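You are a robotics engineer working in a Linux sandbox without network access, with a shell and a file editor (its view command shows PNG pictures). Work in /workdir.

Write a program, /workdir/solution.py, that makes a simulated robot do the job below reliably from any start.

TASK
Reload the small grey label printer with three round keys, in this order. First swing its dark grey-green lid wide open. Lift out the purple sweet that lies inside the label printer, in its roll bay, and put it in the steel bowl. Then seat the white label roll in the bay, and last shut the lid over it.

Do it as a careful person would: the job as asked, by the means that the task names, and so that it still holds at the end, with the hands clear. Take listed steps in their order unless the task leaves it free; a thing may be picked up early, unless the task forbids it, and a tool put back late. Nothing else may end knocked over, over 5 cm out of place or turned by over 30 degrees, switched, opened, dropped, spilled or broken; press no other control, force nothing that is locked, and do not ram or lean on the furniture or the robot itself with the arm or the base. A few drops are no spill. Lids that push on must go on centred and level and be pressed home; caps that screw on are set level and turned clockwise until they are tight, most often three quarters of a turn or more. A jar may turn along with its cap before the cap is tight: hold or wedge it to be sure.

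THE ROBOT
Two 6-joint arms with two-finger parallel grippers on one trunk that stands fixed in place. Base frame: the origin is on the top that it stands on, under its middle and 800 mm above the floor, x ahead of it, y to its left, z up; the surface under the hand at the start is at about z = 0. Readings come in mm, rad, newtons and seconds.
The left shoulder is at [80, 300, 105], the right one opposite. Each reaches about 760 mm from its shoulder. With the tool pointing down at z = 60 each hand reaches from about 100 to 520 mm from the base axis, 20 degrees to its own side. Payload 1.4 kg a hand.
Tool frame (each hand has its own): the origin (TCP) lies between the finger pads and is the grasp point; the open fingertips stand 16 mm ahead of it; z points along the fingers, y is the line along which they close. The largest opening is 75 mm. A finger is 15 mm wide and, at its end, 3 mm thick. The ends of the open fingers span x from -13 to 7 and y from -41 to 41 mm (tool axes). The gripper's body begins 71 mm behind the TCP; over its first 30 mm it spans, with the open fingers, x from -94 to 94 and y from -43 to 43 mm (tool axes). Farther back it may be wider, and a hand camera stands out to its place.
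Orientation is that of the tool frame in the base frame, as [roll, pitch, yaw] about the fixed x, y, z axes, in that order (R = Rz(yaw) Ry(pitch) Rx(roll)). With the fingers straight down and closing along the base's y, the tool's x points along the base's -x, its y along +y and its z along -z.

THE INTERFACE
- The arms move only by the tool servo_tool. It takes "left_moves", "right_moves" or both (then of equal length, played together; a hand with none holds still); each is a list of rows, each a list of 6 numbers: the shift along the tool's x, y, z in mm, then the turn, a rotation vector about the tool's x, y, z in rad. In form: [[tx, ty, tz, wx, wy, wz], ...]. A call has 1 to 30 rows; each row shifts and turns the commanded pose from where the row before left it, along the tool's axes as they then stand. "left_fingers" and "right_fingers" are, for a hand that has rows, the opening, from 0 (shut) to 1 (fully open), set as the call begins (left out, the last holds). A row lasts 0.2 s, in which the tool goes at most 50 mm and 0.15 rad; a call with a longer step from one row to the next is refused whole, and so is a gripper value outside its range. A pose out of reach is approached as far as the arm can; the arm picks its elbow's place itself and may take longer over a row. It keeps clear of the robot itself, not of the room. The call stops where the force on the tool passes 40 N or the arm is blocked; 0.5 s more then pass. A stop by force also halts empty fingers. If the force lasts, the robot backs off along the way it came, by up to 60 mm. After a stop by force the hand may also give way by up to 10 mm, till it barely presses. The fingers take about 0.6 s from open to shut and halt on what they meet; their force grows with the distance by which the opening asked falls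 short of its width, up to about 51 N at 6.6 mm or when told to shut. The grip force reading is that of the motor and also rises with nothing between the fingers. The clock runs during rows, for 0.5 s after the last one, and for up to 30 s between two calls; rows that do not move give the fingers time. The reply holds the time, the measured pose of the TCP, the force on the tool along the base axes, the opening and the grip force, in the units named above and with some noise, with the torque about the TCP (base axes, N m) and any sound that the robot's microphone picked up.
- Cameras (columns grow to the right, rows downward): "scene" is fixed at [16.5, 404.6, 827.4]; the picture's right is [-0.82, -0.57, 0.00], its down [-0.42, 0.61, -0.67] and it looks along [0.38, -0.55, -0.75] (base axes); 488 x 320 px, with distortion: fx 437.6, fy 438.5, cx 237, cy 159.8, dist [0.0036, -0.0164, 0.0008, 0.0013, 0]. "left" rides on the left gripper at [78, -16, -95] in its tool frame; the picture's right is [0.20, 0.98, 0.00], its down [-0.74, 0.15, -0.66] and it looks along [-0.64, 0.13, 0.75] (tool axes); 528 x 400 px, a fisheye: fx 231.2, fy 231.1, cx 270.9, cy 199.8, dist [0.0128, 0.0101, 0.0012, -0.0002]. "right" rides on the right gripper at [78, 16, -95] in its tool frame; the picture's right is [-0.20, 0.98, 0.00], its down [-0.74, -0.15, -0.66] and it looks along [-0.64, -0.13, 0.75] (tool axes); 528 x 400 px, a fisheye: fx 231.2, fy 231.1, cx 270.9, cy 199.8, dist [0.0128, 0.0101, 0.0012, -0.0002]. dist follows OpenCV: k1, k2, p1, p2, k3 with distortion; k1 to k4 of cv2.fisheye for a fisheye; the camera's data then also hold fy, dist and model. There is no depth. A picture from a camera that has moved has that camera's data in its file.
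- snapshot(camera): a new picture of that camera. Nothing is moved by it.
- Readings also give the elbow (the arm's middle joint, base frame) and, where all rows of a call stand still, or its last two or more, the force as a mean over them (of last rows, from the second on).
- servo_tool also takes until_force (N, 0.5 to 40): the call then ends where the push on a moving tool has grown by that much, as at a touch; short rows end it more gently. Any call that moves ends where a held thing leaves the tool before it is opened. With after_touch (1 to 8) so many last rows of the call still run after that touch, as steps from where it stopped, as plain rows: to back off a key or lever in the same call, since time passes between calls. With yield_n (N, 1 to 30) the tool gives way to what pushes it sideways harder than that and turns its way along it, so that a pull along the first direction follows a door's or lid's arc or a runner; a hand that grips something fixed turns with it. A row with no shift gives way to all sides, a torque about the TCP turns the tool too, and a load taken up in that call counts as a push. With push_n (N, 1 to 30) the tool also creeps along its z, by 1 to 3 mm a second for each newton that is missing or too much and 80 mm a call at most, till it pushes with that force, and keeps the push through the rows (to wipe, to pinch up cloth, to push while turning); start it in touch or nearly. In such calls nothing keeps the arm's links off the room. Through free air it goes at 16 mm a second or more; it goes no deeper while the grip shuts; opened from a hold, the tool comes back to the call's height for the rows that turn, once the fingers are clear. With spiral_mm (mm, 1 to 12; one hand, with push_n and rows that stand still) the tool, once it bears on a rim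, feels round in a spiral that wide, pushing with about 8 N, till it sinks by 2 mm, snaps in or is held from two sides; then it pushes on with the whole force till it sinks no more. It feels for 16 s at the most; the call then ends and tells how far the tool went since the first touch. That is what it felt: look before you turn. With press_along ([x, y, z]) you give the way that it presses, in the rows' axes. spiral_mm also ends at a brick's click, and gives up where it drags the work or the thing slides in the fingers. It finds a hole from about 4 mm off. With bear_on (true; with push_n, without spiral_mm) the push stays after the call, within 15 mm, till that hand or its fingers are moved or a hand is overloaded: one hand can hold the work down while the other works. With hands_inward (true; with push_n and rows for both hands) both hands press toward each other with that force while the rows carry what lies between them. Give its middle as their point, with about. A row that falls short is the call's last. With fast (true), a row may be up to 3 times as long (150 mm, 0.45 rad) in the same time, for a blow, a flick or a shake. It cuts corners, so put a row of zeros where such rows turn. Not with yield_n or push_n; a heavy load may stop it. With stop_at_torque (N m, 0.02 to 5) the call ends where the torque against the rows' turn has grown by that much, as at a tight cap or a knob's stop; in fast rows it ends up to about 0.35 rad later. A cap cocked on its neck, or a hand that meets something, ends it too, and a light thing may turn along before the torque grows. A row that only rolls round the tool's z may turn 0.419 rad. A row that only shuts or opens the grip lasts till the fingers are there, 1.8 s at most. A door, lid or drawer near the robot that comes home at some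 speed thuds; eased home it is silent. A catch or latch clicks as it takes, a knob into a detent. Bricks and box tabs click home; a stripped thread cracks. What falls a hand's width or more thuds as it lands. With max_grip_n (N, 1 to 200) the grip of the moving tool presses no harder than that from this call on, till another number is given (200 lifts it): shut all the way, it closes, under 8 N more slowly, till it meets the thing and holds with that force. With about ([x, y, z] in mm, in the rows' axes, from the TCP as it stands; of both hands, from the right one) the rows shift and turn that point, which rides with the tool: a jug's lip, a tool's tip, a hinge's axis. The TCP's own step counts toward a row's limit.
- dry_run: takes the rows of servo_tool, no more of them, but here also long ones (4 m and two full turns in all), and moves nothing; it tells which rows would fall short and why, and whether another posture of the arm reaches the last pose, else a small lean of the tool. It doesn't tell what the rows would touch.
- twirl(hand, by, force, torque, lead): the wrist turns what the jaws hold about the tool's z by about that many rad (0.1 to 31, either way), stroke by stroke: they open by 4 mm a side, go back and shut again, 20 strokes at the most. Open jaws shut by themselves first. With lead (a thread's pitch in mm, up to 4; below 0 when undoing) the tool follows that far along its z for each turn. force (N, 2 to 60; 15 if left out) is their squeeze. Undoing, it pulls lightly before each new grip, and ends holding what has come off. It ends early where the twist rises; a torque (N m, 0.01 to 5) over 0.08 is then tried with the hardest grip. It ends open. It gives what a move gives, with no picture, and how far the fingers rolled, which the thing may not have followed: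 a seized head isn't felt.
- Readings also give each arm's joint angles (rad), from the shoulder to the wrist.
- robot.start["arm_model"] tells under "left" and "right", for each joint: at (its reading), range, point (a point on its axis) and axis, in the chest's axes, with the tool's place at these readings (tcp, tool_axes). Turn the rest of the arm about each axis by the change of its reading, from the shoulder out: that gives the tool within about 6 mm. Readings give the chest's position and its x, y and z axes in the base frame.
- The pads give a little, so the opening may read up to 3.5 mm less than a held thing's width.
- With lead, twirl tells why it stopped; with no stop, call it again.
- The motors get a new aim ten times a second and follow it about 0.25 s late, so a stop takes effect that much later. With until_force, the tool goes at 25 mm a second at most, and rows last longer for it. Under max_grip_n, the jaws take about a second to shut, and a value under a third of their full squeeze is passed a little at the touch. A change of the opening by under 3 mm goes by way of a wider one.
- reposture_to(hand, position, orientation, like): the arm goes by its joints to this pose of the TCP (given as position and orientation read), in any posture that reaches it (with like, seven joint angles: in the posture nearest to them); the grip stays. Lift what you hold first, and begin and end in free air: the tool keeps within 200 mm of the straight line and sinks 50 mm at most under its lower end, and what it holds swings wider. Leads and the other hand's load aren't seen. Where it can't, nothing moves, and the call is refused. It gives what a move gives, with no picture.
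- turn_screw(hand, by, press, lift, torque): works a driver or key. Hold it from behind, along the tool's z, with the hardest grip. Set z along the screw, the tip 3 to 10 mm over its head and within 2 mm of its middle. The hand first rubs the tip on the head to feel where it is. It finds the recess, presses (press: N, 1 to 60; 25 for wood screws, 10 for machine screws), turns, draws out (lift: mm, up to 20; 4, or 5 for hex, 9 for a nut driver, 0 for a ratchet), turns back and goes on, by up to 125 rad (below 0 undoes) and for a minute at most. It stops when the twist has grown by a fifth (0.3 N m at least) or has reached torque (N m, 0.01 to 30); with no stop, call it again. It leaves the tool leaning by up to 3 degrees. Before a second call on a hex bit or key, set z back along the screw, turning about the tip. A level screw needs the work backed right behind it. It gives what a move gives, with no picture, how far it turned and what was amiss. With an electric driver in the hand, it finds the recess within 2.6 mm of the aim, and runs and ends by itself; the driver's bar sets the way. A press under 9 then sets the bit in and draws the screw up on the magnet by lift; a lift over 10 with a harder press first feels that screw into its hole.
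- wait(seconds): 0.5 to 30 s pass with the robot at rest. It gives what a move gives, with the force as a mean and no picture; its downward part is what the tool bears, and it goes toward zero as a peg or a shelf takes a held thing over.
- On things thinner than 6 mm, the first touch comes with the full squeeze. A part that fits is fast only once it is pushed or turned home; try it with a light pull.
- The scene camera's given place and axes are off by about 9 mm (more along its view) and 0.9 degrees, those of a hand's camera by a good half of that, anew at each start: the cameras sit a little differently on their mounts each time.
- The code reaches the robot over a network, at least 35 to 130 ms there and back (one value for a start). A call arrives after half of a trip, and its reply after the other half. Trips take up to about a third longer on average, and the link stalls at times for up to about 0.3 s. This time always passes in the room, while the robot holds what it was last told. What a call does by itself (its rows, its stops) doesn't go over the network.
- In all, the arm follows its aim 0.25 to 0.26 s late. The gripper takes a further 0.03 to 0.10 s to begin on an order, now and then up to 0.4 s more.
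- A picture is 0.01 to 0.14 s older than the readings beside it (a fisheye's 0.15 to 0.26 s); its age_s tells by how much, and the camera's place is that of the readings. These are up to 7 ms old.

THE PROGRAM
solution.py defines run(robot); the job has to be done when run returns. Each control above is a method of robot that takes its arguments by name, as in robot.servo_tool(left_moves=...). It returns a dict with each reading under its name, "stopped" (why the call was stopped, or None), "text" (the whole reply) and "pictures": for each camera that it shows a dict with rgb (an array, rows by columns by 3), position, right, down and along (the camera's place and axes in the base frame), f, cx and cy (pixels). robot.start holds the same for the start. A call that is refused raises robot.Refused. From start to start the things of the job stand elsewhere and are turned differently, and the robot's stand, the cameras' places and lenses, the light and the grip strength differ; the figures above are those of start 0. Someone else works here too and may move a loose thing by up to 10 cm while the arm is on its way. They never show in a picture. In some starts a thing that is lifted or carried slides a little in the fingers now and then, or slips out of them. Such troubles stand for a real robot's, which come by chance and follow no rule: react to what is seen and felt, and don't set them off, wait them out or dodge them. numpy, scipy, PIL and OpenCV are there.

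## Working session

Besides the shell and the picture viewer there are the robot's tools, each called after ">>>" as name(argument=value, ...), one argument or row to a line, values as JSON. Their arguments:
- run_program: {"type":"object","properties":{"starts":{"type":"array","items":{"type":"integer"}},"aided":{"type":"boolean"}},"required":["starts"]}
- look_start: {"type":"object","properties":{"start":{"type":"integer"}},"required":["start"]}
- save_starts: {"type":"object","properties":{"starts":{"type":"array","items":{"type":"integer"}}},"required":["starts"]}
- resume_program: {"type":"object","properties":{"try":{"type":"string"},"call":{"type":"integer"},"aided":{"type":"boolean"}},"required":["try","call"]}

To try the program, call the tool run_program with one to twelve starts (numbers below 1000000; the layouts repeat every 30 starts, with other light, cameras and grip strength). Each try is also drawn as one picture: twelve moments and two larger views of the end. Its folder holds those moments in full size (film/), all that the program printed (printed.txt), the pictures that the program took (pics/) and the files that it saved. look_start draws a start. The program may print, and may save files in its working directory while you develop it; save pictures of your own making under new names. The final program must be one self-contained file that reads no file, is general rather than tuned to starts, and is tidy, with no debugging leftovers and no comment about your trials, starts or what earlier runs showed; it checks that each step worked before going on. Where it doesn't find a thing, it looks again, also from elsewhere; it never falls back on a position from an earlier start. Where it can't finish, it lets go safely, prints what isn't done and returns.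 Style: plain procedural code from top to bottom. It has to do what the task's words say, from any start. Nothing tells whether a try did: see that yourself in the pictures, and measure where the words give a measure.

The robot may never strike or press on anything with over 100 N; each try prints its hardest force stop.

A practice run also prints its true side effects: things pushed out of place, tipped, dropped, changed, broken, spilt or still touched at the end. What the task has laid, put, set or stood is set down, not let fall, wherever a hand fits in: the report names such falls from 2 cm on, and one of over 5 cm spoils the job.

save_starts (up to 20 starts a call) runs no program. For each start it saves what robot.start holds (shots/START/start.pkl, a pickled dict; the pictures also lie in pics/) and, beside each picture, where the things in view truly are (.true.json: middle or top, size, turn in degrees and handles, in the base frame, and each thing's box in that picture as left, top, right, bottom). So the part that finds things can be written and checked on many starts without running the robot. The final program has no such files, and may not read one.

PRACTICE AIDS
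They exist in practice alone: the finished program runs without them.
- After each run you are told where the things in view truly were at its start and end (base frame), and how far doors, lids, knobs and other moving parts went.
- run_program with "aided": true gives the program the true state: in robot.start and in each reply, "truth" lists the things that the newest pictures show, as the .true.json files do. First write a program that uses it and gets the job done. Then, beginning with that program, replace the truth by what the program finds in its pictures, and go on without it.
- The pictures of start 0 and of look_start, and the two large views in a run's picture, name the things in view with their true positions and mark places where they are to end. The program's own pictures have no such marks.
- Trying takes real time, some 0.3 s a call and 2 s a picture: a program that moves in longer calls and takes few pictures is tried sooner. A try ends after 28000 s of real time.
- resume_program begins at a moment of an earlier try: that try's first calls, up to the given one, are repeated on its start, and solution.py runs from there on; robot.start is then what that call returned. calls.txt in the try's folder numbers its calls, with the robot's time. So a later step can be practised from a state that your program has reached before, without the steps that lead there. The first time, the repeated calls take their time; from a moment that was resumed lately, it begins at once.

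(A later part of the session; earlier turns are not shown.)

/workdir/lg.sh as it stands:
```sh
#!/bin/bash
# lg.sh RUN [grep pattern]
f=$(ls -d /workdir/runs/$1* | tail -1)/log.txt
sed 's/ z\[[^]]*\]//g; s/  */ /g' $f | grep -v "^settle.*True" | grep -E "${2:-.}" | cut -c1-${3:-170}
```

>>> run_program(
  starts=[3020,3027,3011,3016,3014],
  aided=true,
)

```text
start 3020: the program ran to its end; ended at 166 s after 104 calls; force stops 0; side effects: none; picture: runs/036_start3020/film.png
truly, at the start (base frame, mm): lid of the label printer middle [306.0, -22.0, 92.0], turned to -0.0 degrees (shut 0.0, open 105.0); steel mixing bowl middle [440.0, 200.0, 40.0], turned -90.0 degrees; label roll middle [229.0, -319.0, 21.0], turned 102.0 degrees; label printer cord middle [363.0, -221.0, 9.0]; purple tub lid middle [370.0, 430.0, 64.0], turned -90.0 degrees; label printer plug middle [518.0, -248.0, 21.0], turned -129.0 degrees; tub with the purple lid middle [370.0, 430.0, 33.0], turned -90.0 degrees; green tub lid middle [230.0, 430.0, 64.0], turned -90.0 degrees; shop scale middle [370.0, -530.0, 210.0], turned -90.0 degrees; tub with the green lid middle [230.0, 430.0, 33.0], turned -90.0 degrees; power key of the label printer middle [258.0, 68.0, 89.0], slid to -0.0 (shut 0.0, open 2.0); green sweets key of the label printer middle [234.0, 39.0, 89.0], slid to -0.0 (shut 0.0, open 2.0); sweet scoop middle [300.0, 565.0, 21.0], turned 2.0 degrees; label printer middle [267.0, 11.0, 44.0], turned -130.0 degrees; purple sweets key of the label printer middle [210.0, 9.0, 89.0], slid to -0.0 (shut 0.0, open 2.0); tub with the white lid middle [606.0, 320.0, 463.0], turned -90.0 degrees
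truly, at the end (base frame, mm): lid of the label printer middle [364.0, -71.0, 147.0], turned to 102.3 degrees (shut 0.0, open 105.0); purple sweet middle [444.0, 200.0, 10.0], turned 165.0 degrees; steel mixing bowl middle [446.0, 201.0, 40.0], turned -89.0 degrees; label roll middle [229.0, -319.0, 21.0], turned 102.0 degrees; roll bay of the label printer top [304.0, -21.0, 39.0], turned -130.0 degrees; purple tub lid middle [370.0, 430.0, 64.0], turned -90.0 degrees; label printer cord middle [363.0, -221.0, 9.0]; green tub lid middle [230.0, 430.0, 64.0], turned -90.0 degrees; tub with the purple lid middle [370.0, 430.0, 33.0], turned -90.0 degrees; tub with the green lid middle [230.0, 430.0, 33.0], turned -90.0 degrees; power key of the label printer middle [258.0, 68.0, 89.0], slid to -0.0 (shut 0.0, open 2.0); label printer plug middle [518.0, -248.0, 21.0], turned -129.0 degrees; shop scale middle [370.0, -530.0, 210.0], turned -90.0 degrees; green sweets key of the label printer middle [234.0, 39.0, 89.0], slid to -0.0 (shut 0.0, open 2.0); purple sweets key of the label printer middle [210.0, 9.0, 89.0], slid to -0.0 (shut 0.0, open 2.0); label printer middle [267.0, 11.0, 44.0], turned -130.0 degrees
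truly, parts that move: lid of the label printer turns from 0 (shut) to 105 (open) degrees: -0 at the start, -0 to 102.3 on the way, 102.3 at the end; power key of the label printer slides from 0 (shut) to 2 (open) mm: -0 at the start, -0 to -0 on the way, -0 at the end; green sweets key of the label printer slides from 0 (shut) to 2 (open) mm: -0 at the start, -0 to -0 on the way, -0 at the end; purple sweets key of the label printer slides from 0 (shut) to 2 (open) mm: -0 at the start, -0 to -0 on the way, -0 at the end; shop scale tare button slides from 0 (shut) to 2 (open) mm: -0 at the start, -0 to -0 on the way, -0 at the end
Done: the sweet is in the bowl, the roll is seated and the lid is shut.

start 3027: the program ran to its end; ended at 188 s after 106 calls; force stops 0; side effects: none; picture: runs/036_start3027/film.png
truly, at the start (base frame, mm): lid of the label printer middle [306.0, -22.0, 92.0], turned to -0.0 degrees (shut 0.0, open 105.0); steel mixing bowl middle [535.0, 94.0, 40.0], turned 160.0 degrees; label roll middle [180.0, -221.0, 21.0], turned -50.0 degrees; label printer cord middle [363.0, -221.0, 9.0]; purple tub lid middle [370.0, 430.0, 64.0], turned -90.0 degrees; label printer plug middle [518.0, -248.0, 21.0], turned -129.0 degrees; tub with the purple lid middle [370.0, 430.0, 33.0], turned -90.0 degrees; green tub lid middle [230.0, 430.0, 64.0], turned -90.0 degrees; shop scale middle [370.0, -530.0, 210.0], turned -90.0 degrees; tub with the green lid middle [230.0, 430.0, 33.0], turned -90.0 degrees; power key of the label printer middle [258.0, 68.0, 89.0], slid to -0.0 (shut 0.0, open 2.0); green sweets key of the label printer middle [234.0, 39.0, 89.0], slid to -0.0 (shut 0.0, open 2.0); sweet scoop middle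 [300.0, 565.0, 21.0], turned 2.0 degrees; label printer middle [267.0, 11.0, 44.0], turned -130.0 degrees; purple sweets key of the label printer middle [210.0, 9.0, 89.0], slid to -0.0 (shut 0.0, open 2.0); tub with the white lid middle [606.0, 320.0, 463.0], turned -90.0 degrees
truly, at the end (base frame, mm): lid of the label printer middle [365.0, -71.0, 147.0], turned to 103.1 degrees (shut 0.0, open 105.0); purple sweet middle [606.0, 168.0, 10.0], turned -103.0 degrees; steel mixing bowl middle [592.0, 169.0, 40.0], turned 161.0 degrees; label roll middle [180.0, -221.0, 21.0], turned -50.0 degrees; roll bay of the label printer top [305.0, -21.0, 39.0], turned -130.0 degrees; label printer cord middle [363.0, -221.0, 9.0]; purple tub lid middle [370.0, 430.0, 64.0], turned -90.0 degrees; green tub lid middle [230.0, 430.0, 64.0], turned -90.0 degrees; tub with the purple lid middle [370.0, 430.0, 33.0], turned -90.0 degrees; tub with the green lid middle [230.0, 430.0, 33.0], turned -90.0 degrees; label printer plug middle [518.0, -248.0, 21.0], turned -129.0 degrees; shop scale middle [370.0, -530.0, 210.0], turned -90.0 degrees; green sweets key of the label printer middle [234.0, 39.0, 89.0], slid to -0.0 (shut 0.0, open 2.0); purple sweets key of the label printer middle [210.0, 9.0, 89.0], slid to -0.0 (shut 0.0, open 2.0); label printer middle [267.0, 11.0, 44.0], turned -130.0 degrees; sweet scoop middle [300.0, 565.0, 21.0], turned 2.0 degrees
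truly, parts that move: lid of the label printer turns from 0 (shut) to 105 (open) degrees: -0 at the start, -0 to 103.1 on the way, 103.1 at the end; power key of the label printer slides from 0 (shut) to 2 (open) mm: -0 at the start, -0 to -0 on the way, -0 at the end; green sweets key of the label printer slides from 0 (shut) to 2 (open) mm: -0 at the start, -0 to -0 on the way, -0 at the end; purple sweets key of the label printer slides from 0 (shut) to 2 (open) mm: -0 at the start, -0 to -0 on the way, -0 at the end; shop scale tare button slides from 0 (shut) to 2 (open) mm: -0 at the start, -0 to -0 on the way, -0 at the end
Done: the sweet is in the bowl, the roll is seated and the lid is shut.

start 3011: the program ran to its end; ended at 181 s after 104 calls; force stops 0; side effects: none; picture: runs/036_start3011/film.png
truly, at the start (base frame, mm): lid of the label printer middle [306.0, -22.0, 92.0], turned to -0.0 degrees (shut 0.0, open 105.0); steel mixing bowl middle [578.0, 203.0, 40.0], turned -149.0 degrees; label roll middle [136.0, -190.0, 21.0], turned -64.0 degrees; label printer cord middle [363.0, -221.0, 9.0]; purple tub lid middle [370.0, 430.0, 64.0], turned -90.0 degrees; label printer plug middle [518.0, -248.0, 21.0], turned -129.0 degrees; tub with the purple lid middle [370.0, 430.0, 33.0], turned -90.0 degrees; green tub lid middle [230.0, 430.0, 64.0], turned -90.0 degrees; shop scale middle [370.0, -530.0, 210.0], turned -90.0 degrees; tub with the green lid middle [230.0, 430.0, 33.0], turned -90.0 degrees; power key of the label printer middle [258.0, 68.0, 89.0], slid to -0.0 (shut 0.0, open 2.0); green sweets key of the label printer middle [234.0, 39.0, 89.0], slid to -0.0 (shut 0.0, open 2.0); sweet scoop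 middle [300.0, 565.0, 21.0], turned 2.0 degrees; label printer middle [267.0, 11.0, 44.0], turned -130.0 degrees; purple sweets key of the label printer middle [210.0, 9.0, 89.0], slid to -0.0 (shut 0.0, open 2.0); tub with the white lid middle [606.0, 320.0, 463.0], turned -90.0 degrees
truly, at the end (base frame, mm): lid of the label printer middle [365.0, -71.0, 147.0], turned to 103.1 degrees (shut 0.0, open 105.0); purple sweet middle [582.0, 207.0, 10.0], turned -12.0 degrees; steel mixing bowl middle [578.0, 203.0, 40.0], turned -149.0 degrees; label roll middle [136.0, -190.0, 21.0], turned -64.0 degrees; roll bay of the label printer top [305.0, -21.0, 39.0], turned -130.0 degrees; purple tub lid middle [370.0, 430.0, 64.0], turned -90.0 degrees; label printer cord middle [363.0, -221.0, 9.0]; green tub lid middle [230.0, 430.0, 64.0], turned -90.0 degrees; tub with the purple lid middle [370.0, 430.0, 33.0], turned -90.0 degrees; tub with the green lid middle [230.0, 430.0, 33.0], turned -90.0 degrees; power key of the label printer middle [258.0, 68.0, 89.0], slid to -0.0 (shut 0.0, open 2.0); label printer plug middle [518.0, -248.0, 21.0], turned -129.0 degrees; shop scale middle [370.0, -530.0, 210.0], turned -90.0 degrees; green sweets key of the label printer middle [234.0, 39.0, 89.0], slid to -0.0 (shut 0.0, open 2.0); purple sweets key of the label printer middle [210.0, 9.0, 89.0], slid to -0.0 (shut 0.0, open 2.0); label printer middle [267.0, 11.0, 44.0], turned -130.0 degrees
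truly, parts that move: lid of the label printer turns from 0 (shut) to 105 (open) degrees: -0 at the start, -0 to 103.1 on the way, 103.1 at the end; power key of the label printer slides from 0 (shut) to 2 (open) mm: -0 at the start, -0 to -0 on the way, -0 at the end; green sweets key of the label printer slides from 0 (shut) to 2 (open) mm: -0 at the start, -0 to -0 on the way, -0 at the end; purple sweets key of the label printer slides from 0 (shut) to 2 (open) mm: -0 at the start, -0 to -0 on the way, -0 at the end; shop scale tare button slides from 0 (shut) to 2 (open) mm: -0 at the start, -0 to -0 on the way, -0 at the end
Done: the sweet is in the bowl, the roll is seated and the lid is shut.

start 3016: the program ran to its end; ended at 214 s after 120 calls; force stops 0; side effects: bowl was pushed out of place; picture: runs/036_start3016/film.png
truly, at the start (base frame, mm): lid of the label printer middle [306.0, -122.0, 92.0], turned to -0.0 degrees (shut 0.0, open 105.0); steel mixing bowl middle [529.0, 100.0, 40.0], turned -98.0 degrees; label roll middle [215.0, -354.0, 21.0], turned 28.0 degrees; roll bay of the label printer top [305.0, -121.0, 39.0], turned -130.0 degrees; purple tub lid middle [370.0, 330.0, 64.0], turned -90.0 degrees; tub with the purple lid middle [370.0, 330.0, 33.0], turned -90.0 degrees; label printer cord middle [363.0, -321.0, 9.0]; label printer plug middle [518.0, -348.0, 21.0], turned -129.0 degrees; green tub lid middle [230.0, 330.0, 64.0], turned -90.0 degrees; tub with the green lid middle [230.0, 330.0, 33.0], turned -90.0 degrees; sweet scoop middle [300.0, 465.0, 21.0], turned 2.0 degrees; label printer middle [267.0, -89.0, 44.0], turned -130.0 degrees; purple sweets key of the label printer middle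 [210.0, -91.0, 89.0], slid to -0.0 (shut 0.0, open 2.0); green sweets key of the label printer middle [234.0, -61.0, 89.0], slid to -0.0 (shut 0.0, open 2.0); power key of the label printer middle [258.0, -32.0, 89.0], slid to -0.0 (shut 0.0, open 2.0); tongs middle [326.0, 590.0, 15.0], turned 0.0 degrees
truly, at the end (base frame, mm): lid of the label printer middle [366.0, -173.0, 146.0], turned to 105.0 degrees (shut 0.0, open 105.0); purple sweet middle [553.0, 154.0, 10.0], turned -107.0 degrees; steel mixing bowl middle [549.0, 154.0, 40.0], turned -113.0 degrees; label roll middle [215.0, -354.0, 21.0], turned 28.0 degrees; roll bay of the label printer top [304.0, -121.0, 39.0], turned -130.0 degrees; purple tub lid middle [370.0, 330.0, 64.0], turned -90.0 degrees; green tub lid middle [230.0, 330.0, 64.0], turned -90.0 degrees; tub with the purple lid middle [370.0, 330.0, 33.0], turned -90.0 degrees; label printer cord middle [362.0, -322.0, 9.0]; tub with the green lid middle [230.0, 330.0, 33.0], turned -90.0 degrees; purple sweets key of the label printer middle [210.0, -91.0, 89.0], slid to -0.0 (shut 0.0, open 2.0); label printer middle [267.0, -90.0, 44.0], turned -130.0 degrees; label printer plug middle [518.0, -348.0, 21.0], turned -129.0 degrees; green sweets key of the label printer middle [234.0, -62.0, 89.0], slid to -0.0 (shut 0.0, open 2.0); power key of the label printer middle [259.0, -33.0, 89.0], slid to -0.0 (shut 0.0, open 2.0); ink pad middle [606.0, 375.0, 438.0], turned -90.0 degrees
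truly, parts that move: lid of the label printer turns from 0 (shut) to 105 (open) degrees: -0 at the start, -0 to 105 on the way, 105 at the end; purple sweets key of the label printer slides from 0 (shut) to 2 (open) mm: -0 at the start, -0 to -0 on the way, -0 at the end; green sweets key of the label printer slides from 0 (shut) to 2 (open) mm: -0 at the start, -0 to -0 on the way, -0 at the end; power key of the label printer slides from 0 (shut) to 2 (open) mm: -0 at the start, -0 to -0 on the way, -0 at the end; shop scale tare button slides from 0 (shut) to 2 (open) mm: -0 at the start, -0 to -0 on the way, -0 at the end
Done: the sweet is in the bowl, the roll is seated and the lid is shut.

start 3014: the program ran to its end; ended at 188 s after 104 calls; force stops 0; side effects: none; picture: runs/036_start3014/film.png
truly, at the start (base frame, mm): lid of the label printer middle [306.0, -22.0, 92.0], turned to -0.0 degrees (shut 0.0, open 105.0); steel mixing bowl middle [427.0, 256.0, 40.0], turned 4.0 degrees; label roll middle [311.0, -209.0, 21.0], turned -54.0 degrees; label printer cord middle [365.0, -219.0, 36.0]; purple tub lid middle [370.0, 430.0, 64.0], turned -90.0 degrees; label printer plug middle [518.0, -248.0, 21.0], turned -129.0 degrees; tub with the purple lid middle [370.0, 430.0, 33.0], turned -90.0 degrees; green tub lid middle [230.0, 430.0, 64.0], turned -90.0 degrees; tub with the green lid middle [230.0, 430.0, 33.0], turned -90.0 degrees; shop scale middle [370.0, -530.0, 210.0], turned -90.0 degrees; green sweets key of the label printer middle [234.0, 39.0, 89.0], slid to -0.0 (shut 0.0, open 2.0); sweet scoop middle [300.0, 565.0, 21.0], turned 2.0 degrees; label printer middle [267.0, 11.0, 44.0], turned -130.0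 degrees; purple sweets key of the label printer middle [210.0, 9.0, 89.0], slid to -0.0 (shut 0.0, open 2.0); tub with the white lid middle [606.0, 320.0, 463.0], turned -90.0 degrees; tongs middle [326.0, 690.0, 15.0], turned 0.0 degrees
truly, at the end (base frame, mm): lid of the label printer middle [364.0, -71.0, 147.0], turned to 102.7 degrees (shut 0.0, open 105.0); purple sweet middle [429.0, 262.0, 10.0], turned 62.0 degrees; steel mixing bowl middle [427.0, 256.0, 40.0], turned 4.0 degrees; label roll middle [311.0, -209.0, 21.0], turned -54.0 degrees; roll bay of the label printer top [304.0, -21.0, 39.0], turned -130.0 degrees; label printer cord middle [365.0, -219.0, 36.0]; purple tub lid middle [370.0, 430.0, 64.0], turned -90.0 degrees; tub with the purple lid middle [370.0, 430.0, 33.0], turned -90.0 degrees; power key of the label printer middle [259.0, 68.0, 89.0], slid to -0.0 (shut 0.0, open 2.0); label printer plug middle [518.0, -248.0, 21.0], turned -129.0 degrees; shop scale middle [370.0, -530.0, 210.0], turned -90.0 degrees; green sweets key of the label printer middle [234.0, 39.0, 89.0], slid to -0.0 (shut 0.0, open 2.0); label printer middle [267.0, 11.0, 44.0], turned -130.0 degrees; tub with the white lid middle [606.0, 320.0, 463.0], turned -90.0 degrees; white tub lid middle [606.0, 320.0, 494.0], turned -90.0 degrees; glass storage jar middle [606.0, 140.0, 512.0], turned -90.0 degrees
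truly, parts that move: lid of the label printer turns from 0 (shut) to 105 (open) degrees: -0 at the start, -0 to 102.7 on the way, 102.7 at the end; green sweets key of the label printer slides from 0 (shut) to 2 (open) mm: -0 at the start, -0 to -0 on the way, -0 at the end; purple sweets key of the label printer slides from 0 (shut) to 2 (open) mm: -0 at the start, -0 to -0 on the way, -0 at the end; power key of the label printer slides from 0 (shut) to 2 (open) mm: -0 at the start, -0 to -0 on the way, -0 at the end; shop scale tare button slides from 0 (shut) to 2 (open) mm: -0 at the start, -0 to -0 on the way, -0 at the end
Done: the sweet is in the bowl, the roll is seated and the lid is shut.
```

```bash
cd /workdir && ./lg.sh 036_start3016 . 220 | sed -n '/INJECT/,$p'; sed -n 120,296p src/a_geom.py
```

```text
INJECT True [428.2 25.7 139. ]
set_fingers left 34 -> True t137.0 e[-2.8 1.3 -2.7 0. 0.2 0.1] F[ 2. -3. 1.] w33.2/0 ['heard: thud'] 
set_fingers left 2 -> True t138.2 e[-3. 0.5 -1.9 0.3 -0.1 0.1] F[-1. 1. -2.] w3.0/0 
travel left P[500.5 109.7 119.3] [2 P[510.1 105.4 20.3]] 25 -> True t141.4 e[-0.2 0. 0.9 -0.2 -0.1 0.5] F[-4. 1. -2.] w3.0/0 
go_to_best -> [2 P[516.5 102.6 23.3]] 
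set_fingers left 75 -> True t142.8 e[-0.8 -0.9 0.4 -0. 0. 0.1] F[-3. 0. -0.] w74.9/0 
travel left P[407.8 149.6 183.6] -> True t145.6 e[-1.2 0.7 -2.6 -0.1 0.1 0.2] F[ 2. -1. 1.] w74.9/0 
 view 14 left ['locate_bowl', 'confirmed', 'sightings'] t 145.6 lid true 102.3
find_bowl -> middle=[521. 103. 1.2] s0.35 TRUE [529. 94.6 40. ] -98.0 (2.3s)
travel left P[456.6 112.2 163.8] -> True t150.8 e[-0.6 -0.4 0.5 -0.2 -0.2 -0.4] F[-4. 2. -3.] w74.9/0 
 view 15 left ['move_sweet', 'locate_bowl', 'confirmed'] t 150.8 lid true 102.3
find_bowl -> middle=[519.2 100. -1.4] s0.36 TRUE [529. 94.6 40. ] -98.0 (2.1s)
travel left P[272.7 -99.1 158.1] -> True t155.3 e[-0.4 -1.2 -0.6 -0.1 -0.3 -0.1] F[-5. 6. -4.] w74.9/0 
 view 16 left ['move_sweet', 'locate_sweet', 'sightings'] t 155.3 lid true 102.3
find_sweet -> middle=[434.9 -60.6 6. ] yaw=179.9 TRUE [438. -63.3 6. ] -89.0 
set_fingers left 54 -> True t157.0 e[-1.3 -1.2 -1.6 -0. -0.2 -0.2] F[ 2. -2. 2.] w53.7/0 
travel left P[404.4 -63.2 83.9] [2 P[426.7 -56. 16.5]] 40 -> True t172.3 e[-1.4 2.4 1.8 0.1 -0.1 -0.1] F[-2. 2. 1.] w53.7/0 
go_to_best -> [2 P[431.7 -60.9 19.5]] (9.3s)
 view 17 left ['move_sweet', 'carry_sweet', 'approach'] t 172.3 lid true 102.3
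find_sweet -> middle=[436.1 -60.8 6. ] yaw=1.1 TRUE [438. -63.3 6. ] -89.0 
slide left [2 P[422. -62.4 45.2]] -> True t174.0 e[-0.2 0.1 0.5 -0.1 -0.4 0. ] F[ 2. -2. 1.] w53.7/0 
slide left [1 P[432.9 -61.2 19.5]] 8 -> True t175.4 e[ 0. 1.8 0.5 0. -0.2 0.2] F[-5. 6. -2.] w53.7/0 
slide left [1 P[432.9 -61.2 19.5]] -> True t176.2 e[-0.4 0.7 -0.4 0. -0.3 0. ] F[-4. 4. -1.] w53.7/0 
set_fingers left 0 18 -> True t180.2 e[-0.4 -0.5 -2.1 -0.1 -0. 0. ] F[ 3. -3. 0.] w23.3/17 
slide left [2 P[409.6 -63.7 89.7]] 10 -> False t180.2 e[-0.4 -0.5 -2.1 -0.1 -0. 0. ] F[ 3. -3. 0.] w23.3/17 
pick_up -> P[ 1.1 0. 12. ] 
travel left P[497.8 109.5 121.3] [2 P[508.5 104.7 23. ]] 25 -> True t183.5 e[-0.9 -1.5 -3. 0.1 0.4 0. ] F[-1. 0. -2.] w23.3/17 
go_to_best -> [2 P[515. 101.9 26. ]] 
 view 18 left ['carry_sweet', 'put_in_bowl', 'put_in_bowl'] t 183.5 lid true 105.0
find_bowl -> None TRUE [564.9 166.2 53. ] -106.0 (1.8s)
travel left P[407.3 148.8 184.1] -> True t187.9 e[ 0.5 1.8 -3.4 0.1 0.3 0. ] F[ 4. -2. 2.] w23.3/16 
 view 19 left ['locate_bowl', 'confirmed', 'sightings'] t 187.9 lid true 105.0
find_bowl -> middle=[551.3 155.6 1.7] s0.32 TRUE [549.6 148.4 40. ] -113.0 (2.1s)
travel left P[486.3 157.2 164.3] -> False t193.0 e[0. 0. 0. 0. 0. 0.] F[-6. 2. -4.] w23.3/17 ['the left forearm leant on something, up to 39 N', 'stopped in row 10 (left hand): the arm was blocked (forearm on something o
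travel left P[467.8 157.6 151.3] -> True t194.9 e[ 0.1 0.2 -2.6 -0.1 0.2 -0.1] F[ 2. -0. 0.] w23.3/17 
 view 20 left ['put_in_bowl', 'locate_bowl', 'confirmed'] t 194.9 lid true 105.0
find_bowl -> middle=[551.5 153. -0.3] s0.32 TRUE [549.6 148.4 40. ] -113.0 (2.1s)
travel left P[525.2 160.9 121.3] [2 P[539.4 156.6 24.8]] 25 -> True t199.3 e[ 0.4 0.4 -1.6 0.2 -0.7 0.4] F[-4. 1. -3.] w23.3/17 
go_to_best -> [2 P[546.1 154.6 27.8]] 
 view 21 left ['carry_sweet', 'put_in_bowl', 'put_in_bowl'] t 199.3 lid true 105.0
find_bowl -> middle=[550.5 154.3 -2.8] s0.34 TRUE [549.6 148.4 40. ] -113.0 (1.9s)
slide left [2 P[545.1 155.9 41.5]] -> True t203.3 e[ 1.6 -1.1 0.1 0.1 -0.1 0.2] F[-0. 0. 2.] w23.3/17 
slide left [1 P[545.1 155.9 41.5]] -> True t204.1 e[ 0. -0.5 -1.7 0.2 0.1 0.3] F[ 4. -2. 1.] w23.3/17 
slide left [1 P[545.1 155.9 41.5]] -> True t204.9 e[-0.6 0.8 -1.6 0. -0.1 0.1] F[ 5. -1. 1.] w23.3/17 
slide left [1 P[545.1 155.9 41.5]] -> True t205.7 e[ 0.6 0.6 0.1 -0. -0.2 0.1] F[-3. 0. -1.] w23.3/17 
slide left [1 P[545.1 155.9 26.5]] 5 -> True t206.8 e[-0.4 0.2 3.9 -0.1 -0.3 -0. ] F[-1. -0. 1.] w23.3/17 
set_fingers left 40 -> True t208.0 e[ 0.6 -0.2 3.4 0. -0.4 -0.2] F[-4. 2. -1.] w40.3/0 
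slide left [2 P[524.3 162.2 120.1]] -> True t210.0 e[ 1.9 -0.1 -0.7 0. -0.4 -0.3] F[ 0. -0. -3.] w40.3/0 
 view 22 left ['run', 'run', 'move_sweet'] t 210.0 lid true 105.0
find_sweet -> middle=[549.5 155.3 10. ] yaw=163.4 TRUE [553.6 148.3 10. ] -107.0 
travel left P[330. 285. 200.] -> True t212.8 e[ 6.4 -1.2 -0.7 -0.3 -0.8 -0.4] F[ 3. -0. 2.] w40.3/0 
travel right P[ 330. -285. 200.] -> True t213.8 e[-1.2 -1. 1.2 0.1 -0. 0.1] F[-2. 0. -1.] w29.6/0 
[[-0.4 1.6 -1.5 -5.1 -0.9 -1. 5.2 -3.3 2. -0.7 0. 0.2 0.9 1. -1.3]
 [ 0.7 0.8 -1.5 2.3 0.8 5.2 6.7 5.7 -3.5 1.1 -0.3 -0.2 -0.9 -0.9 -0.8]]
    model = start["arm_model"][hand]
    chest = pose(start["chest position"], np.array(start["chest axes"]).T)
    return SimpleNamespace(
        at=np.array(model["at"])[JOINTS],
        limits=np.array(model["range"])[JOINTS],
        points=apply(chest, model["point"])[JOINTS],
        axes=unit(np.array(model["axis"])[JOINTS] @ chest[:3, :3].T),
        home=chest @ pose(model["tcp"], Rotation.from_matrix(np.array(model["tool_axes"]).T).as_matrix()))


def links(hand, joints):
    arm = state.arms[hand]
    frames = [np.eye(4)]
    for point, axis, angle in zip(arm.points, arm.axes, joints - arm.at):
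        turn = cv2.Rodrigues(axis * angle)[0]
        frames.append(frames[-1] @ pose(point - turn @ point, turn))
    return np.array(frames[1:])


def forward(hand, joints):
    return links(hand, joints)[-1] @ state.arms[hand].home


def solve(hand, goal, seed):
    """Joint angles for a pose of the ideal arm, or None."""
    arm = state.arms[hand]
    joints = np.array(seed, float)
    for _ in range(25):
        frames = links(hand, joints)
        tool = frames[-1] @ arm.home
        miss = gap(goal, tool) * np.repeat([1 / 200, np.pi / 180], 3)
        if np.linalg.norm(miss) < 2e-4:
            return joints
        axes = np.einsum("nij,nj->ni", frames[:, :3, :3], arm.axes)
        points = np.einsum("nij,nj->ni", frames[:, :3, :3], arm.points) + frames[:, :3, 3]
        jacobian = np.vstack([np.cross(axes, tool[:3, 3] - points).T / 200, axes.T])
        step = np.linalg.solve(jacobian.T @ jacobian + 1e-3 * np.eye(6), jacobian.T @ miss)
        joints += step * min(1, 0.5 / np.abs(step).max())
    return None


def arm_errors(hand, estimate):
    arm, part = state.arms[hand], estimate[ARM_PART[hand]]
    offsets = np.radians(part[:6])
    return offsets, part[12:] + arm.home[:3, 3] - forward(hand, arm.at + offsets)[:3, 3]


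def true_tool(hand, joints, estimate=None):
    offsets, shift = arm_errors(hand, state.estimate if estimate is None else estimate)
    return pose(shift) @ forward(hand, joints + offsets)


def true_mount(hand, estimate):
    return nudge(MOUNT[hand], estimate[ARM_PART[hand]][6:12])


def printer_frame(estimate=None):
    x, y, yaw = (state.estimate if estimate is None else estimate)[30:]
    return pose((x, y, 0), rotation(Z_AXIS, yaw))


def bearing(hand, point):
    """The heading from the arm's foot to a point."""
    return heading(point - state.arms[hand].points[0])


def joints_for(hand, goal, seed=None):
    """The joint readings at which the tool truly has this pose, and their room to the limits."""
    arm = state.arms[hand]
    offsets, shift = arm_errors(hand, state.estimate)
    if seed is None:
        seed = arm.at.copy()
        seed[0] += np.radians(bearing(hand, goal[:3, 3])) * arm.axes[0, 2]
    joints = solve(hand, pose(-shift) @ goal, seed + offsets)
    if joints is None:
        return seed, -1
    joints -= offsets
    return joints, min(np.min(joints - arm.limits[:, 0]), np.min(arm.limits[:, 1] - joints))


def wrist_room(hand, joints):
    """How far the wrist's motors stay from the things of the job, the wall and the shelves on it."""
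    arm, frames = state.arms[hand], links(hand, joints)
    outward = arm.axes[4] * np.sign(arm.axes[4] @ (arm.points[4] - arm.points[3]))
    motors = apply(frames[3], [arm.points[3], arm.points[4] + 25 * outward])
    return min(room(motors), *(cv2.pointPolygonTest(FREE_AIR, (x, z), True) for x, _, z in motors.tolist())) - 45


def reach_margin(hand, poses):
    joints, least = None, np.inf
    for goal in poses:
        joints, margin = joints_for(hand, goal, joints)
        least = min(least, margin if wrist_room(hand, joints) > 3 else -1)
        if least < 0:
            break
    return least


def absorb(miss, noise, limit):
    """Kalman update toward miss(estimate) = 0; refused where it is too unlikely."""
    estimate = state.estimate
    for _ in range(3):
        value, jacobian = slopes(miss, estimate)
        value = value + jacobian @ (state.estimate - estimate)
        weight = np.linalg.inv(jacobian @ state.doubt @ jacobian.T + noise)
        gain = state.doubt @ jacobian.T @ weight
        estimate = state.estimate - gain @ value
    if value @ weight @ value > limit:
        return False
    doubt = state.doubt - gain @ jacobian @ state.doubt
    state.estimate, state.doubt = estimate, (doubt + doubt.T) / 2
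    return True


def doubt_printer(shift, turn):
    state.doubt[30:, 30:] += np.diag([shift, shift, turn]) ** 2


# ---------------------------------------------------------------- shapes and room between them

# The printer's boxes: low corner, high corner, and whether they are dark (0) or light (1).
CASE = [((-61, -65.7, 0), (61, 110, 42.1), 0),
        ((-59.8, -66.2, 42.1), (59.8, -6.4, 88), 1),
        ((55.2, -6.4, 42.1), (59.8, 111, 88), 1),
        ((-59.8, -6.4, 42.1), (-55.2, 111, 88), 1),
        ((-55.2, 106.3, 42.1), (55.2, 111, 88), 1),
        ((-40.2, -111.5, 35.3), (40.2, -65.7, 37.2), 0)]
LID = ((-59.4, -2.8, 89.75), (59.4, 109.2, LID_TOP), 0)
FIN = ((-27, -3.5, LID_TOP), (27, 6.5, 113), np.nan)
KEYS = ((-50, -55, 88), (50, -32, 91), np.nan)
RIBS = [((-46, y, BAY_FLOOR), (46, y + 4, 47)) for y in (27, 69)]
BOWL_WALL = np.array([(r, np.interp(r, (45, 68, 85, 96), (2, 18, 48, 80))) for r in range(0, 97, 4)])


def printer_boxes(lid, fixed=()):
    return ([(*box, np.eye(4)) for box in CASE] + [(*box, lid_frame(lid)) for box in (LID, FIN)]
            + [(*box, np.eye(4)) for box in fixed])


def hand_points(hand, opening):
    """Points on the outside of the gripper and its camera, in the tool's frame."""
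    fingers = [(x, side * (opening / 2 + thickness), z)
               for z, low, high, thickness in ((8, -11, 8, 4), (0, -17, 8, 5), (-10, -25, 9, 7), (-20, -33, 9, 10),
                                               (-30, -42, 10, 14), (-43, -60, 10, 20), (-52, -92, 10, 24))
               for x in np.linspace(low, high, 6) for side in (-1, 1)]
    plate = product(np.linspace(-94, 10, 9), np.linspace(-45, 45, 7), (-55, -70, -85))
    motor = [(-44 + 31 * np.cos(angle), 31 * np.sin(angle), z)
             for angle in np.arange(10) * np.pi / 5 for z in range(-200, -90, 20)]
    y = MOUNT[hand][1, 3]
    camera = [(88 + dx, y + dy, -108 + dz) for dx, dz in ((20, 0), (-20, 0), (0, 20), (0, -20)) for dy in (-16, 0, 16)]
    bracket = [(x, y / 2, -115) for x in range(0, 70, 12)]
    return np.array([*fingers, *plate, *motor, *camera, *bracket], float)


def box_room(points, low, high):
    outside = np.maximum(low - points, points - high)
    return (np.linalg.norm(np.maximum(outside, 0), axis=1) + np.minimum(outside.max(1), 0)).min()


def room(points):
    """The least distance from these points to the table, the printer and the bowl."""
    least = points[:, 2].min()
    if state.lid is not None:
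        local = apply(inverse(printer_frame()), points)
        for low, high, _, frame in printer_boxes(state.lid, [KEYS])[1:]:
            least = min(least, box_room(apply(inverse(frame), local), low, high))
    if state.bowl is not None:
        section = np.c_[np.linalg.norm(points[:, :2] - state.bowl[:2], axis=1), points[:, 2]]
        least = min(least, np.linalg.norm(section[:, None] - BOWL_WALL, axis=2).min())
    return least


def hand_room(hand, poses, opening):
    points = hand_points(hand, opening)
    return room(np.vstack([apply(tool, points) for tool in poses]))
```

```bash
cd /workdir && grep -n "leant" runs/036_start3016/log.txt; grep -l "leant\|blocked" runs/*/log.txt runs/*/calls.txt 2>/dev/null | head -30; grep -n "leant\|blocked" runs/036_start3016/calls.txt | head; sed -n '/INJECT/,$p' runs/036_start3016/log.txt | grep travel | cut -c1-120
```

```text
110:travel left P[486.3 157.2 164.3] z[ 50.  -1. -87.] -> False t193.0 e[0. 0. 0. 0. 0. 0.] F[-6.  2. -4.] w23.3/17 ['the left forearm leant on something, up to 39 N', 'stopped in row 10 (left hand): the arm was blocked (forearm on something outside); the commanded pose is now the measured one'] 
runs/009_start0/log.txt
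runs/012_start44/log.txt
runs/013_start74/log.txt
runs/013_start75/log.txt
runs/013_start89/log.txt
runs/022_start130/log.txt
runs/036_start3016/log.txt
travel left P[500.5 109.7 119.3] z[ 40. -18. -90.] [2 P[510.1 105.4  20.3] z[ 40. -18. -90.]] 25 -> True t141.4 e[-0.2  
travel left P[407.8 149.6 183.6] z[ 59. -26. -77.] -> True t145.6 e[-1.2  0.7 -2.6 -0.1  0.1  0.2] F[ 2. -1.  1.] w74.9/
travel left P[456.6 112.2 163.8] z[ 49.  -7. -87.] -> True t150.8 e[-0.6 -0.4  0.5 -0.2 -0.2 -0.4] F[-4.  2. -3.] w74.9/
travel left P[272.7 -99.1 158.1] z[ 26. -22. -94.] -> True t155.3 e[-0.4 -1.2 -0.6 -0.1 -0.3 -0.1] F[-5.  6. -4.] w74.9/
travel left P[404.4 -63.2  83.9] z[ 39.   3. -92.] [2 P[426.7 -56.   16.5] z[ 39.   3. -92.]] 40 -> True t172.3 e[-1.4  
travel left P[497.8 109.5 121.3] z[ 43. -19. -88.] [2 P[508.5 104.7  23. ] z[ 43. -19. -88.]] 25 -> True t183.5 e[-0.9 -
travel left P[407.3 148.8 184.1] z[ 59. -26. -77.] -> True t187.9 e[ 0.5  1.8 -3.4  0.1  0.3  0. ] F[ 4. -2.  2.] w23.3/
travel left P[486.3 157.2 164.3] z[ 50.  -1. -87.] -> False t193.0 e[0. 0. 0. 0. 0. 0.] F[-6.  2. -4.] w23.3/17 ['the le
travel left P[467.8 157.6 151.3] z[ 64.  -2. -77.] -> True t194.9 e[ 0.1  0.2 -2.6 -0.1  0.2 -0.1] F[ 2. -0.  0.] w23.3/
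travel left P[525.2 160.9 121.3] z[ 52. -16. -84.] [2 P[539.4 156.6  24.8] z[ 52. -16. -84.]] 25 -> True t199.3 e[ 0.4  
travel left P[330. 285. 200.] z[ 37.   0. -93.] -> True t212.8 e[ 6.4 -1.2 -0.7 -0.3 -0.8 -0.4] F[ 3. -0.  2.] w40.3/0  
travel right P[ 330. -285.  200.] z[ 37.   0. -93.] -> True t213.8 e[-1.2 -1.   1.2  0.1 -0.   0.1] F[-2.  0. -1.] w29.6
```

View /workdir/runs/036_start3016/film.png

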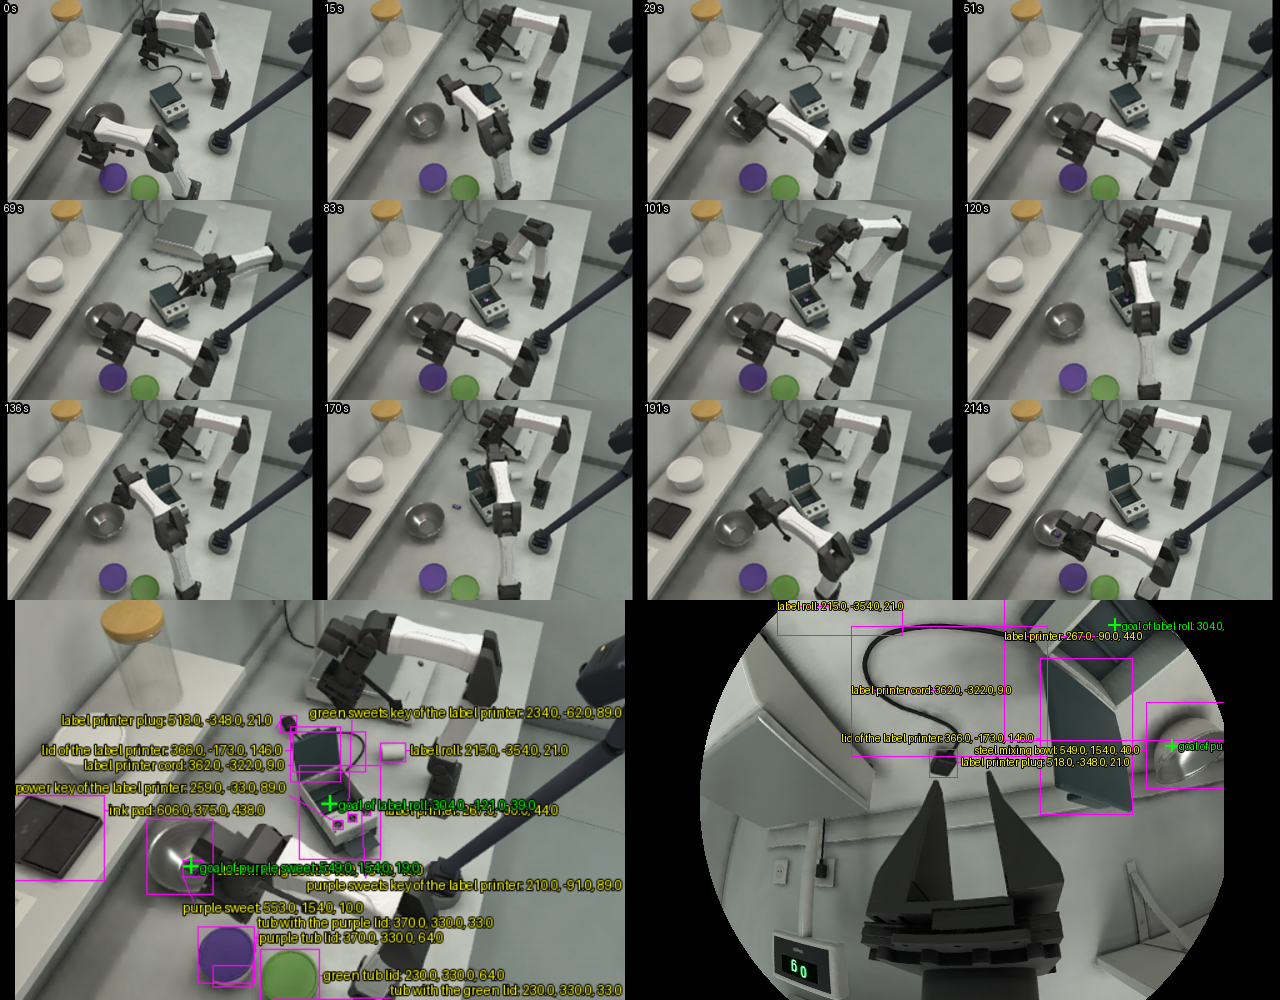

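```bash
cd /workdir && grep -h "leant\|blocked" runs/022_start130/log.txt runs/013_start*/log.txt | cut -c1-330; sed -n '100,112p' runs/036_start3016/calls.txt | cut -c1-400; cat lib.py; ls runs/036_start3016 runs/036_start3016/film
```

```text
travel left P[484.5 256.2 166. ] z[ 49.  10. -87.] -> False t31.2 e[0. 0. 0. 0. 0. 0.] F[-2.  0.  0.] w74.8/0 ['the left forearm leant on something, up to 29 N', 'stopped in row 10 (left hand): the arm was blocked (forearm on something outside); the commanded pose is now the measured one'] 
travel left P[486.6 289.8 166. ] z[ 47. -16. -87.] -> True t33.6 e[ 1.3  0.2  0.5  0.1 -0.3  0.5] F[3. 0. 2.] w74.8/0 ['the left forearm leant on something, up to 17 N'] 
travel left P[330.  285.2 200. ] z[ 37.   0. -93.] -> True t39.5 e[ 2.3  0.6 -0.3 -0.1 -0.6 -0.3] F[1. 2. 2.] w74.8/0 ['the left forearm leant on something, up to 7 N'] 
travel right P[ 537.  -398.1  134.6] z[ 69.  17. -71.] -> False t194.7 e[0. 0. 0. 0. 0. 0.] F[-1.  1.  1.] w29.6/0 ['the right forearm leant on something, up to 18 N', 'stopped in row 12 (right hand): the arm was blocked (forearm on something outside); the commanded pose is now the measured one'] 
travel right P[ 516.4 -403.3  155.8] z[ 69.  17. -71.] -> True t195.9 e[-2.9 -1.2 -2.4  0.   0.9 -0.6] F[-1.  0. -1.] w29.6/0 ['the right forearm leant on something, up to 13 N'] 
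travel right P[ 531.6 -371.6  138.1] z[ 68.  21. -71.] -> True t226.9 e[-2.6 -0.9  1.6 -0.2  0.6 -0.2] F[-4.  2. -1.] w29.6/0 ['the right forearm leant on something, up to 5 N'] 
travel right P[ 530.8 -389.6  135.5] z[ 68.  18. -71.] -> True t189.5 e[-2.6  0.2  3.3 -0.1  0.1  0.4] F[-9.  3.  0.] w29.8/0 ['the right forearm leant on something, up to 14 N'] 
travel right P[ 389.4 -203.8  177.1] z[ 42.  -6. -91.] -> True t194.1 e[ 1.3  0.   0.2  0.1 -0.1  0.7] F[0. 0. 0.] w29.8/0 ['the right forearm leant on something, up to 14 N'] 
travel right P[ 529.3 -414.3  135.6] z[ 69.  15. -71.] -> False t180.5 e[0. 0. 0. 0. 0. 0.] F[ 3. -1.  0.] w29.5/0 ['the right forearm leant on something, up to 23 N', 'stopped in row 12 (right hand): the arm was blocked (forearm on something outside); the commanded pose is now the measured one'] 
travel right P[ 504.8 -268.8  137.6] z[ 65. -27. -71.] -> False t184.9 e[0. 0. 0. 0. 0. 0.] F[-0. -0. -0.] w29.5/0 ['the right forearm leant on something, up to 20 N', 'stopped in row 5 (right hand): the arm was blocked; the commanded pose is now the measured one'] 
travel right P[ 519.8 -342.3  134.5] z[ 66.  25. -71.] -> True t320.6 e[-2.9 -1.6  3.3 -0.   0.2 -0.5] F[-6.  1.  2.] w29.8/0 ['the right forearm leant on something, up to 15 N'] 
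travel right P[ 380.2 -167.6  175.5] z[ 42.  -2. -91.] -> True t325.4 e[ 0.3  0.4 -0.6  0.4 -0.2  0.6] F[3. 1. 1.] w29.8/0 ['the right forearm leant on something, up to 15 N'] 
100 188.0 s snapshot
101 190.5 s dry_run
102 193.0 s servo_tool
103 193.2 s dry_run
104 194.9 s servo_tool
105 195.0 s snapshot
106 197.5 s dry_run
107 199.3 s servo_tool
108 199.4 s snapshot
109 203.3 s servo_tool
110 204.1 s servo_tool
111 204.9 s servo_tool
112 205.7 s servo_tool
import pickle,time,sys,glob,os
for f in ['a_geom','b_motion','c_printer','d_things','e_job']:
    if os.path.exists(f'src/{f}.py'):exec(open(f'src/{f}.py').read())
np.set_printoptions(precision=1,suppress=True,linewidth=170)
def load(run):
    if not os.path.isdir(run):run=sorted(glob.glob('runs/%s*'%run))[-1]
    state.arms,state.estimate,V=pickle.load(open(run+'/views.pkl','rb'));out=[]
    state.aside=state.arms['left'].points[0][1];state.lid=state.bowl=None;state.seated=False
    for v in V:
        v=SimpleNamespace(**v);g=cv2.GaussianBlur(v.rgb.astype(np.float32).mean(2),(0,0),0.7);v.grey=g/np.percentile(g,75);v.held=getattr(v,'held',[]);v.free=free_pixels(v,v.held);v.run=run;out.append(v)
    return out
def restore(v):
    for k,x in vars(v.st).items():setattr(state,k,x.copy() if hasattr(x,'copy') else x)
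def arm_pts(h,q):
    F=links(h,q);return np.array([apply(f,p) for f,p in zip(F,state.arms[h].points)])
def tri(obs):
    A=np.zeros((3,3));b=np.zeros(3)
    for v,uv in obs:
        d=rays(v,uv);M=np.eye(3)-np.outer(d,d);A+=M;b+=M@v.camera[:3,3]
    return np.linalg.solve(A,b)
def big(v,s=2):return cv2.resize(((v.rgb[:310,:,::-1]/255.)**.7*255).astype(np.uint8),None,fx=s,fy=s,interpolation=cv2.INTER_CUBIC)
def dots(im,P,col,s=2,r=1):
    for p in P:cv2.circle(im,(int((p[0]+.5)*s),int((p[1]+.5)*s)),r,col,-1)
def drawfit(v,fit,s=2):
    im=big(v,s);pts,pl,N,_=visible_edges(v,fit.camera,fit.lid,v.free);m,ok=find_edges(v,pl,N,2.5);g=ok&(np.abs(((m-pl)*N).sum(1))<1.2)
    dots(im,pl[g],(0,255,0),s);dots(im,pl[~g],(0,0,255),s,2);return im
def save(ims,nc=2):
    while len(ims)%nc:ims.append(ims[0]*0)
    cv2.imwrite('m.png',np.vstack([np.hstack(ims[i:i+nc]) for i in range(0,len(ims),nc)]))
runs/036_start3016:
calls.txt
film
film.png
log.txt
pics
printed.txt
solution.py
views.pkl

runs/036_start3016/film:
00_0s.png
01_15s.png
02_29s.png
03_51s.png
04_69s.png
05_83s.png
06_101s.png
07_120s.png
08_136s.png
09_170s.png
10_191s.png
11_214s.png
```

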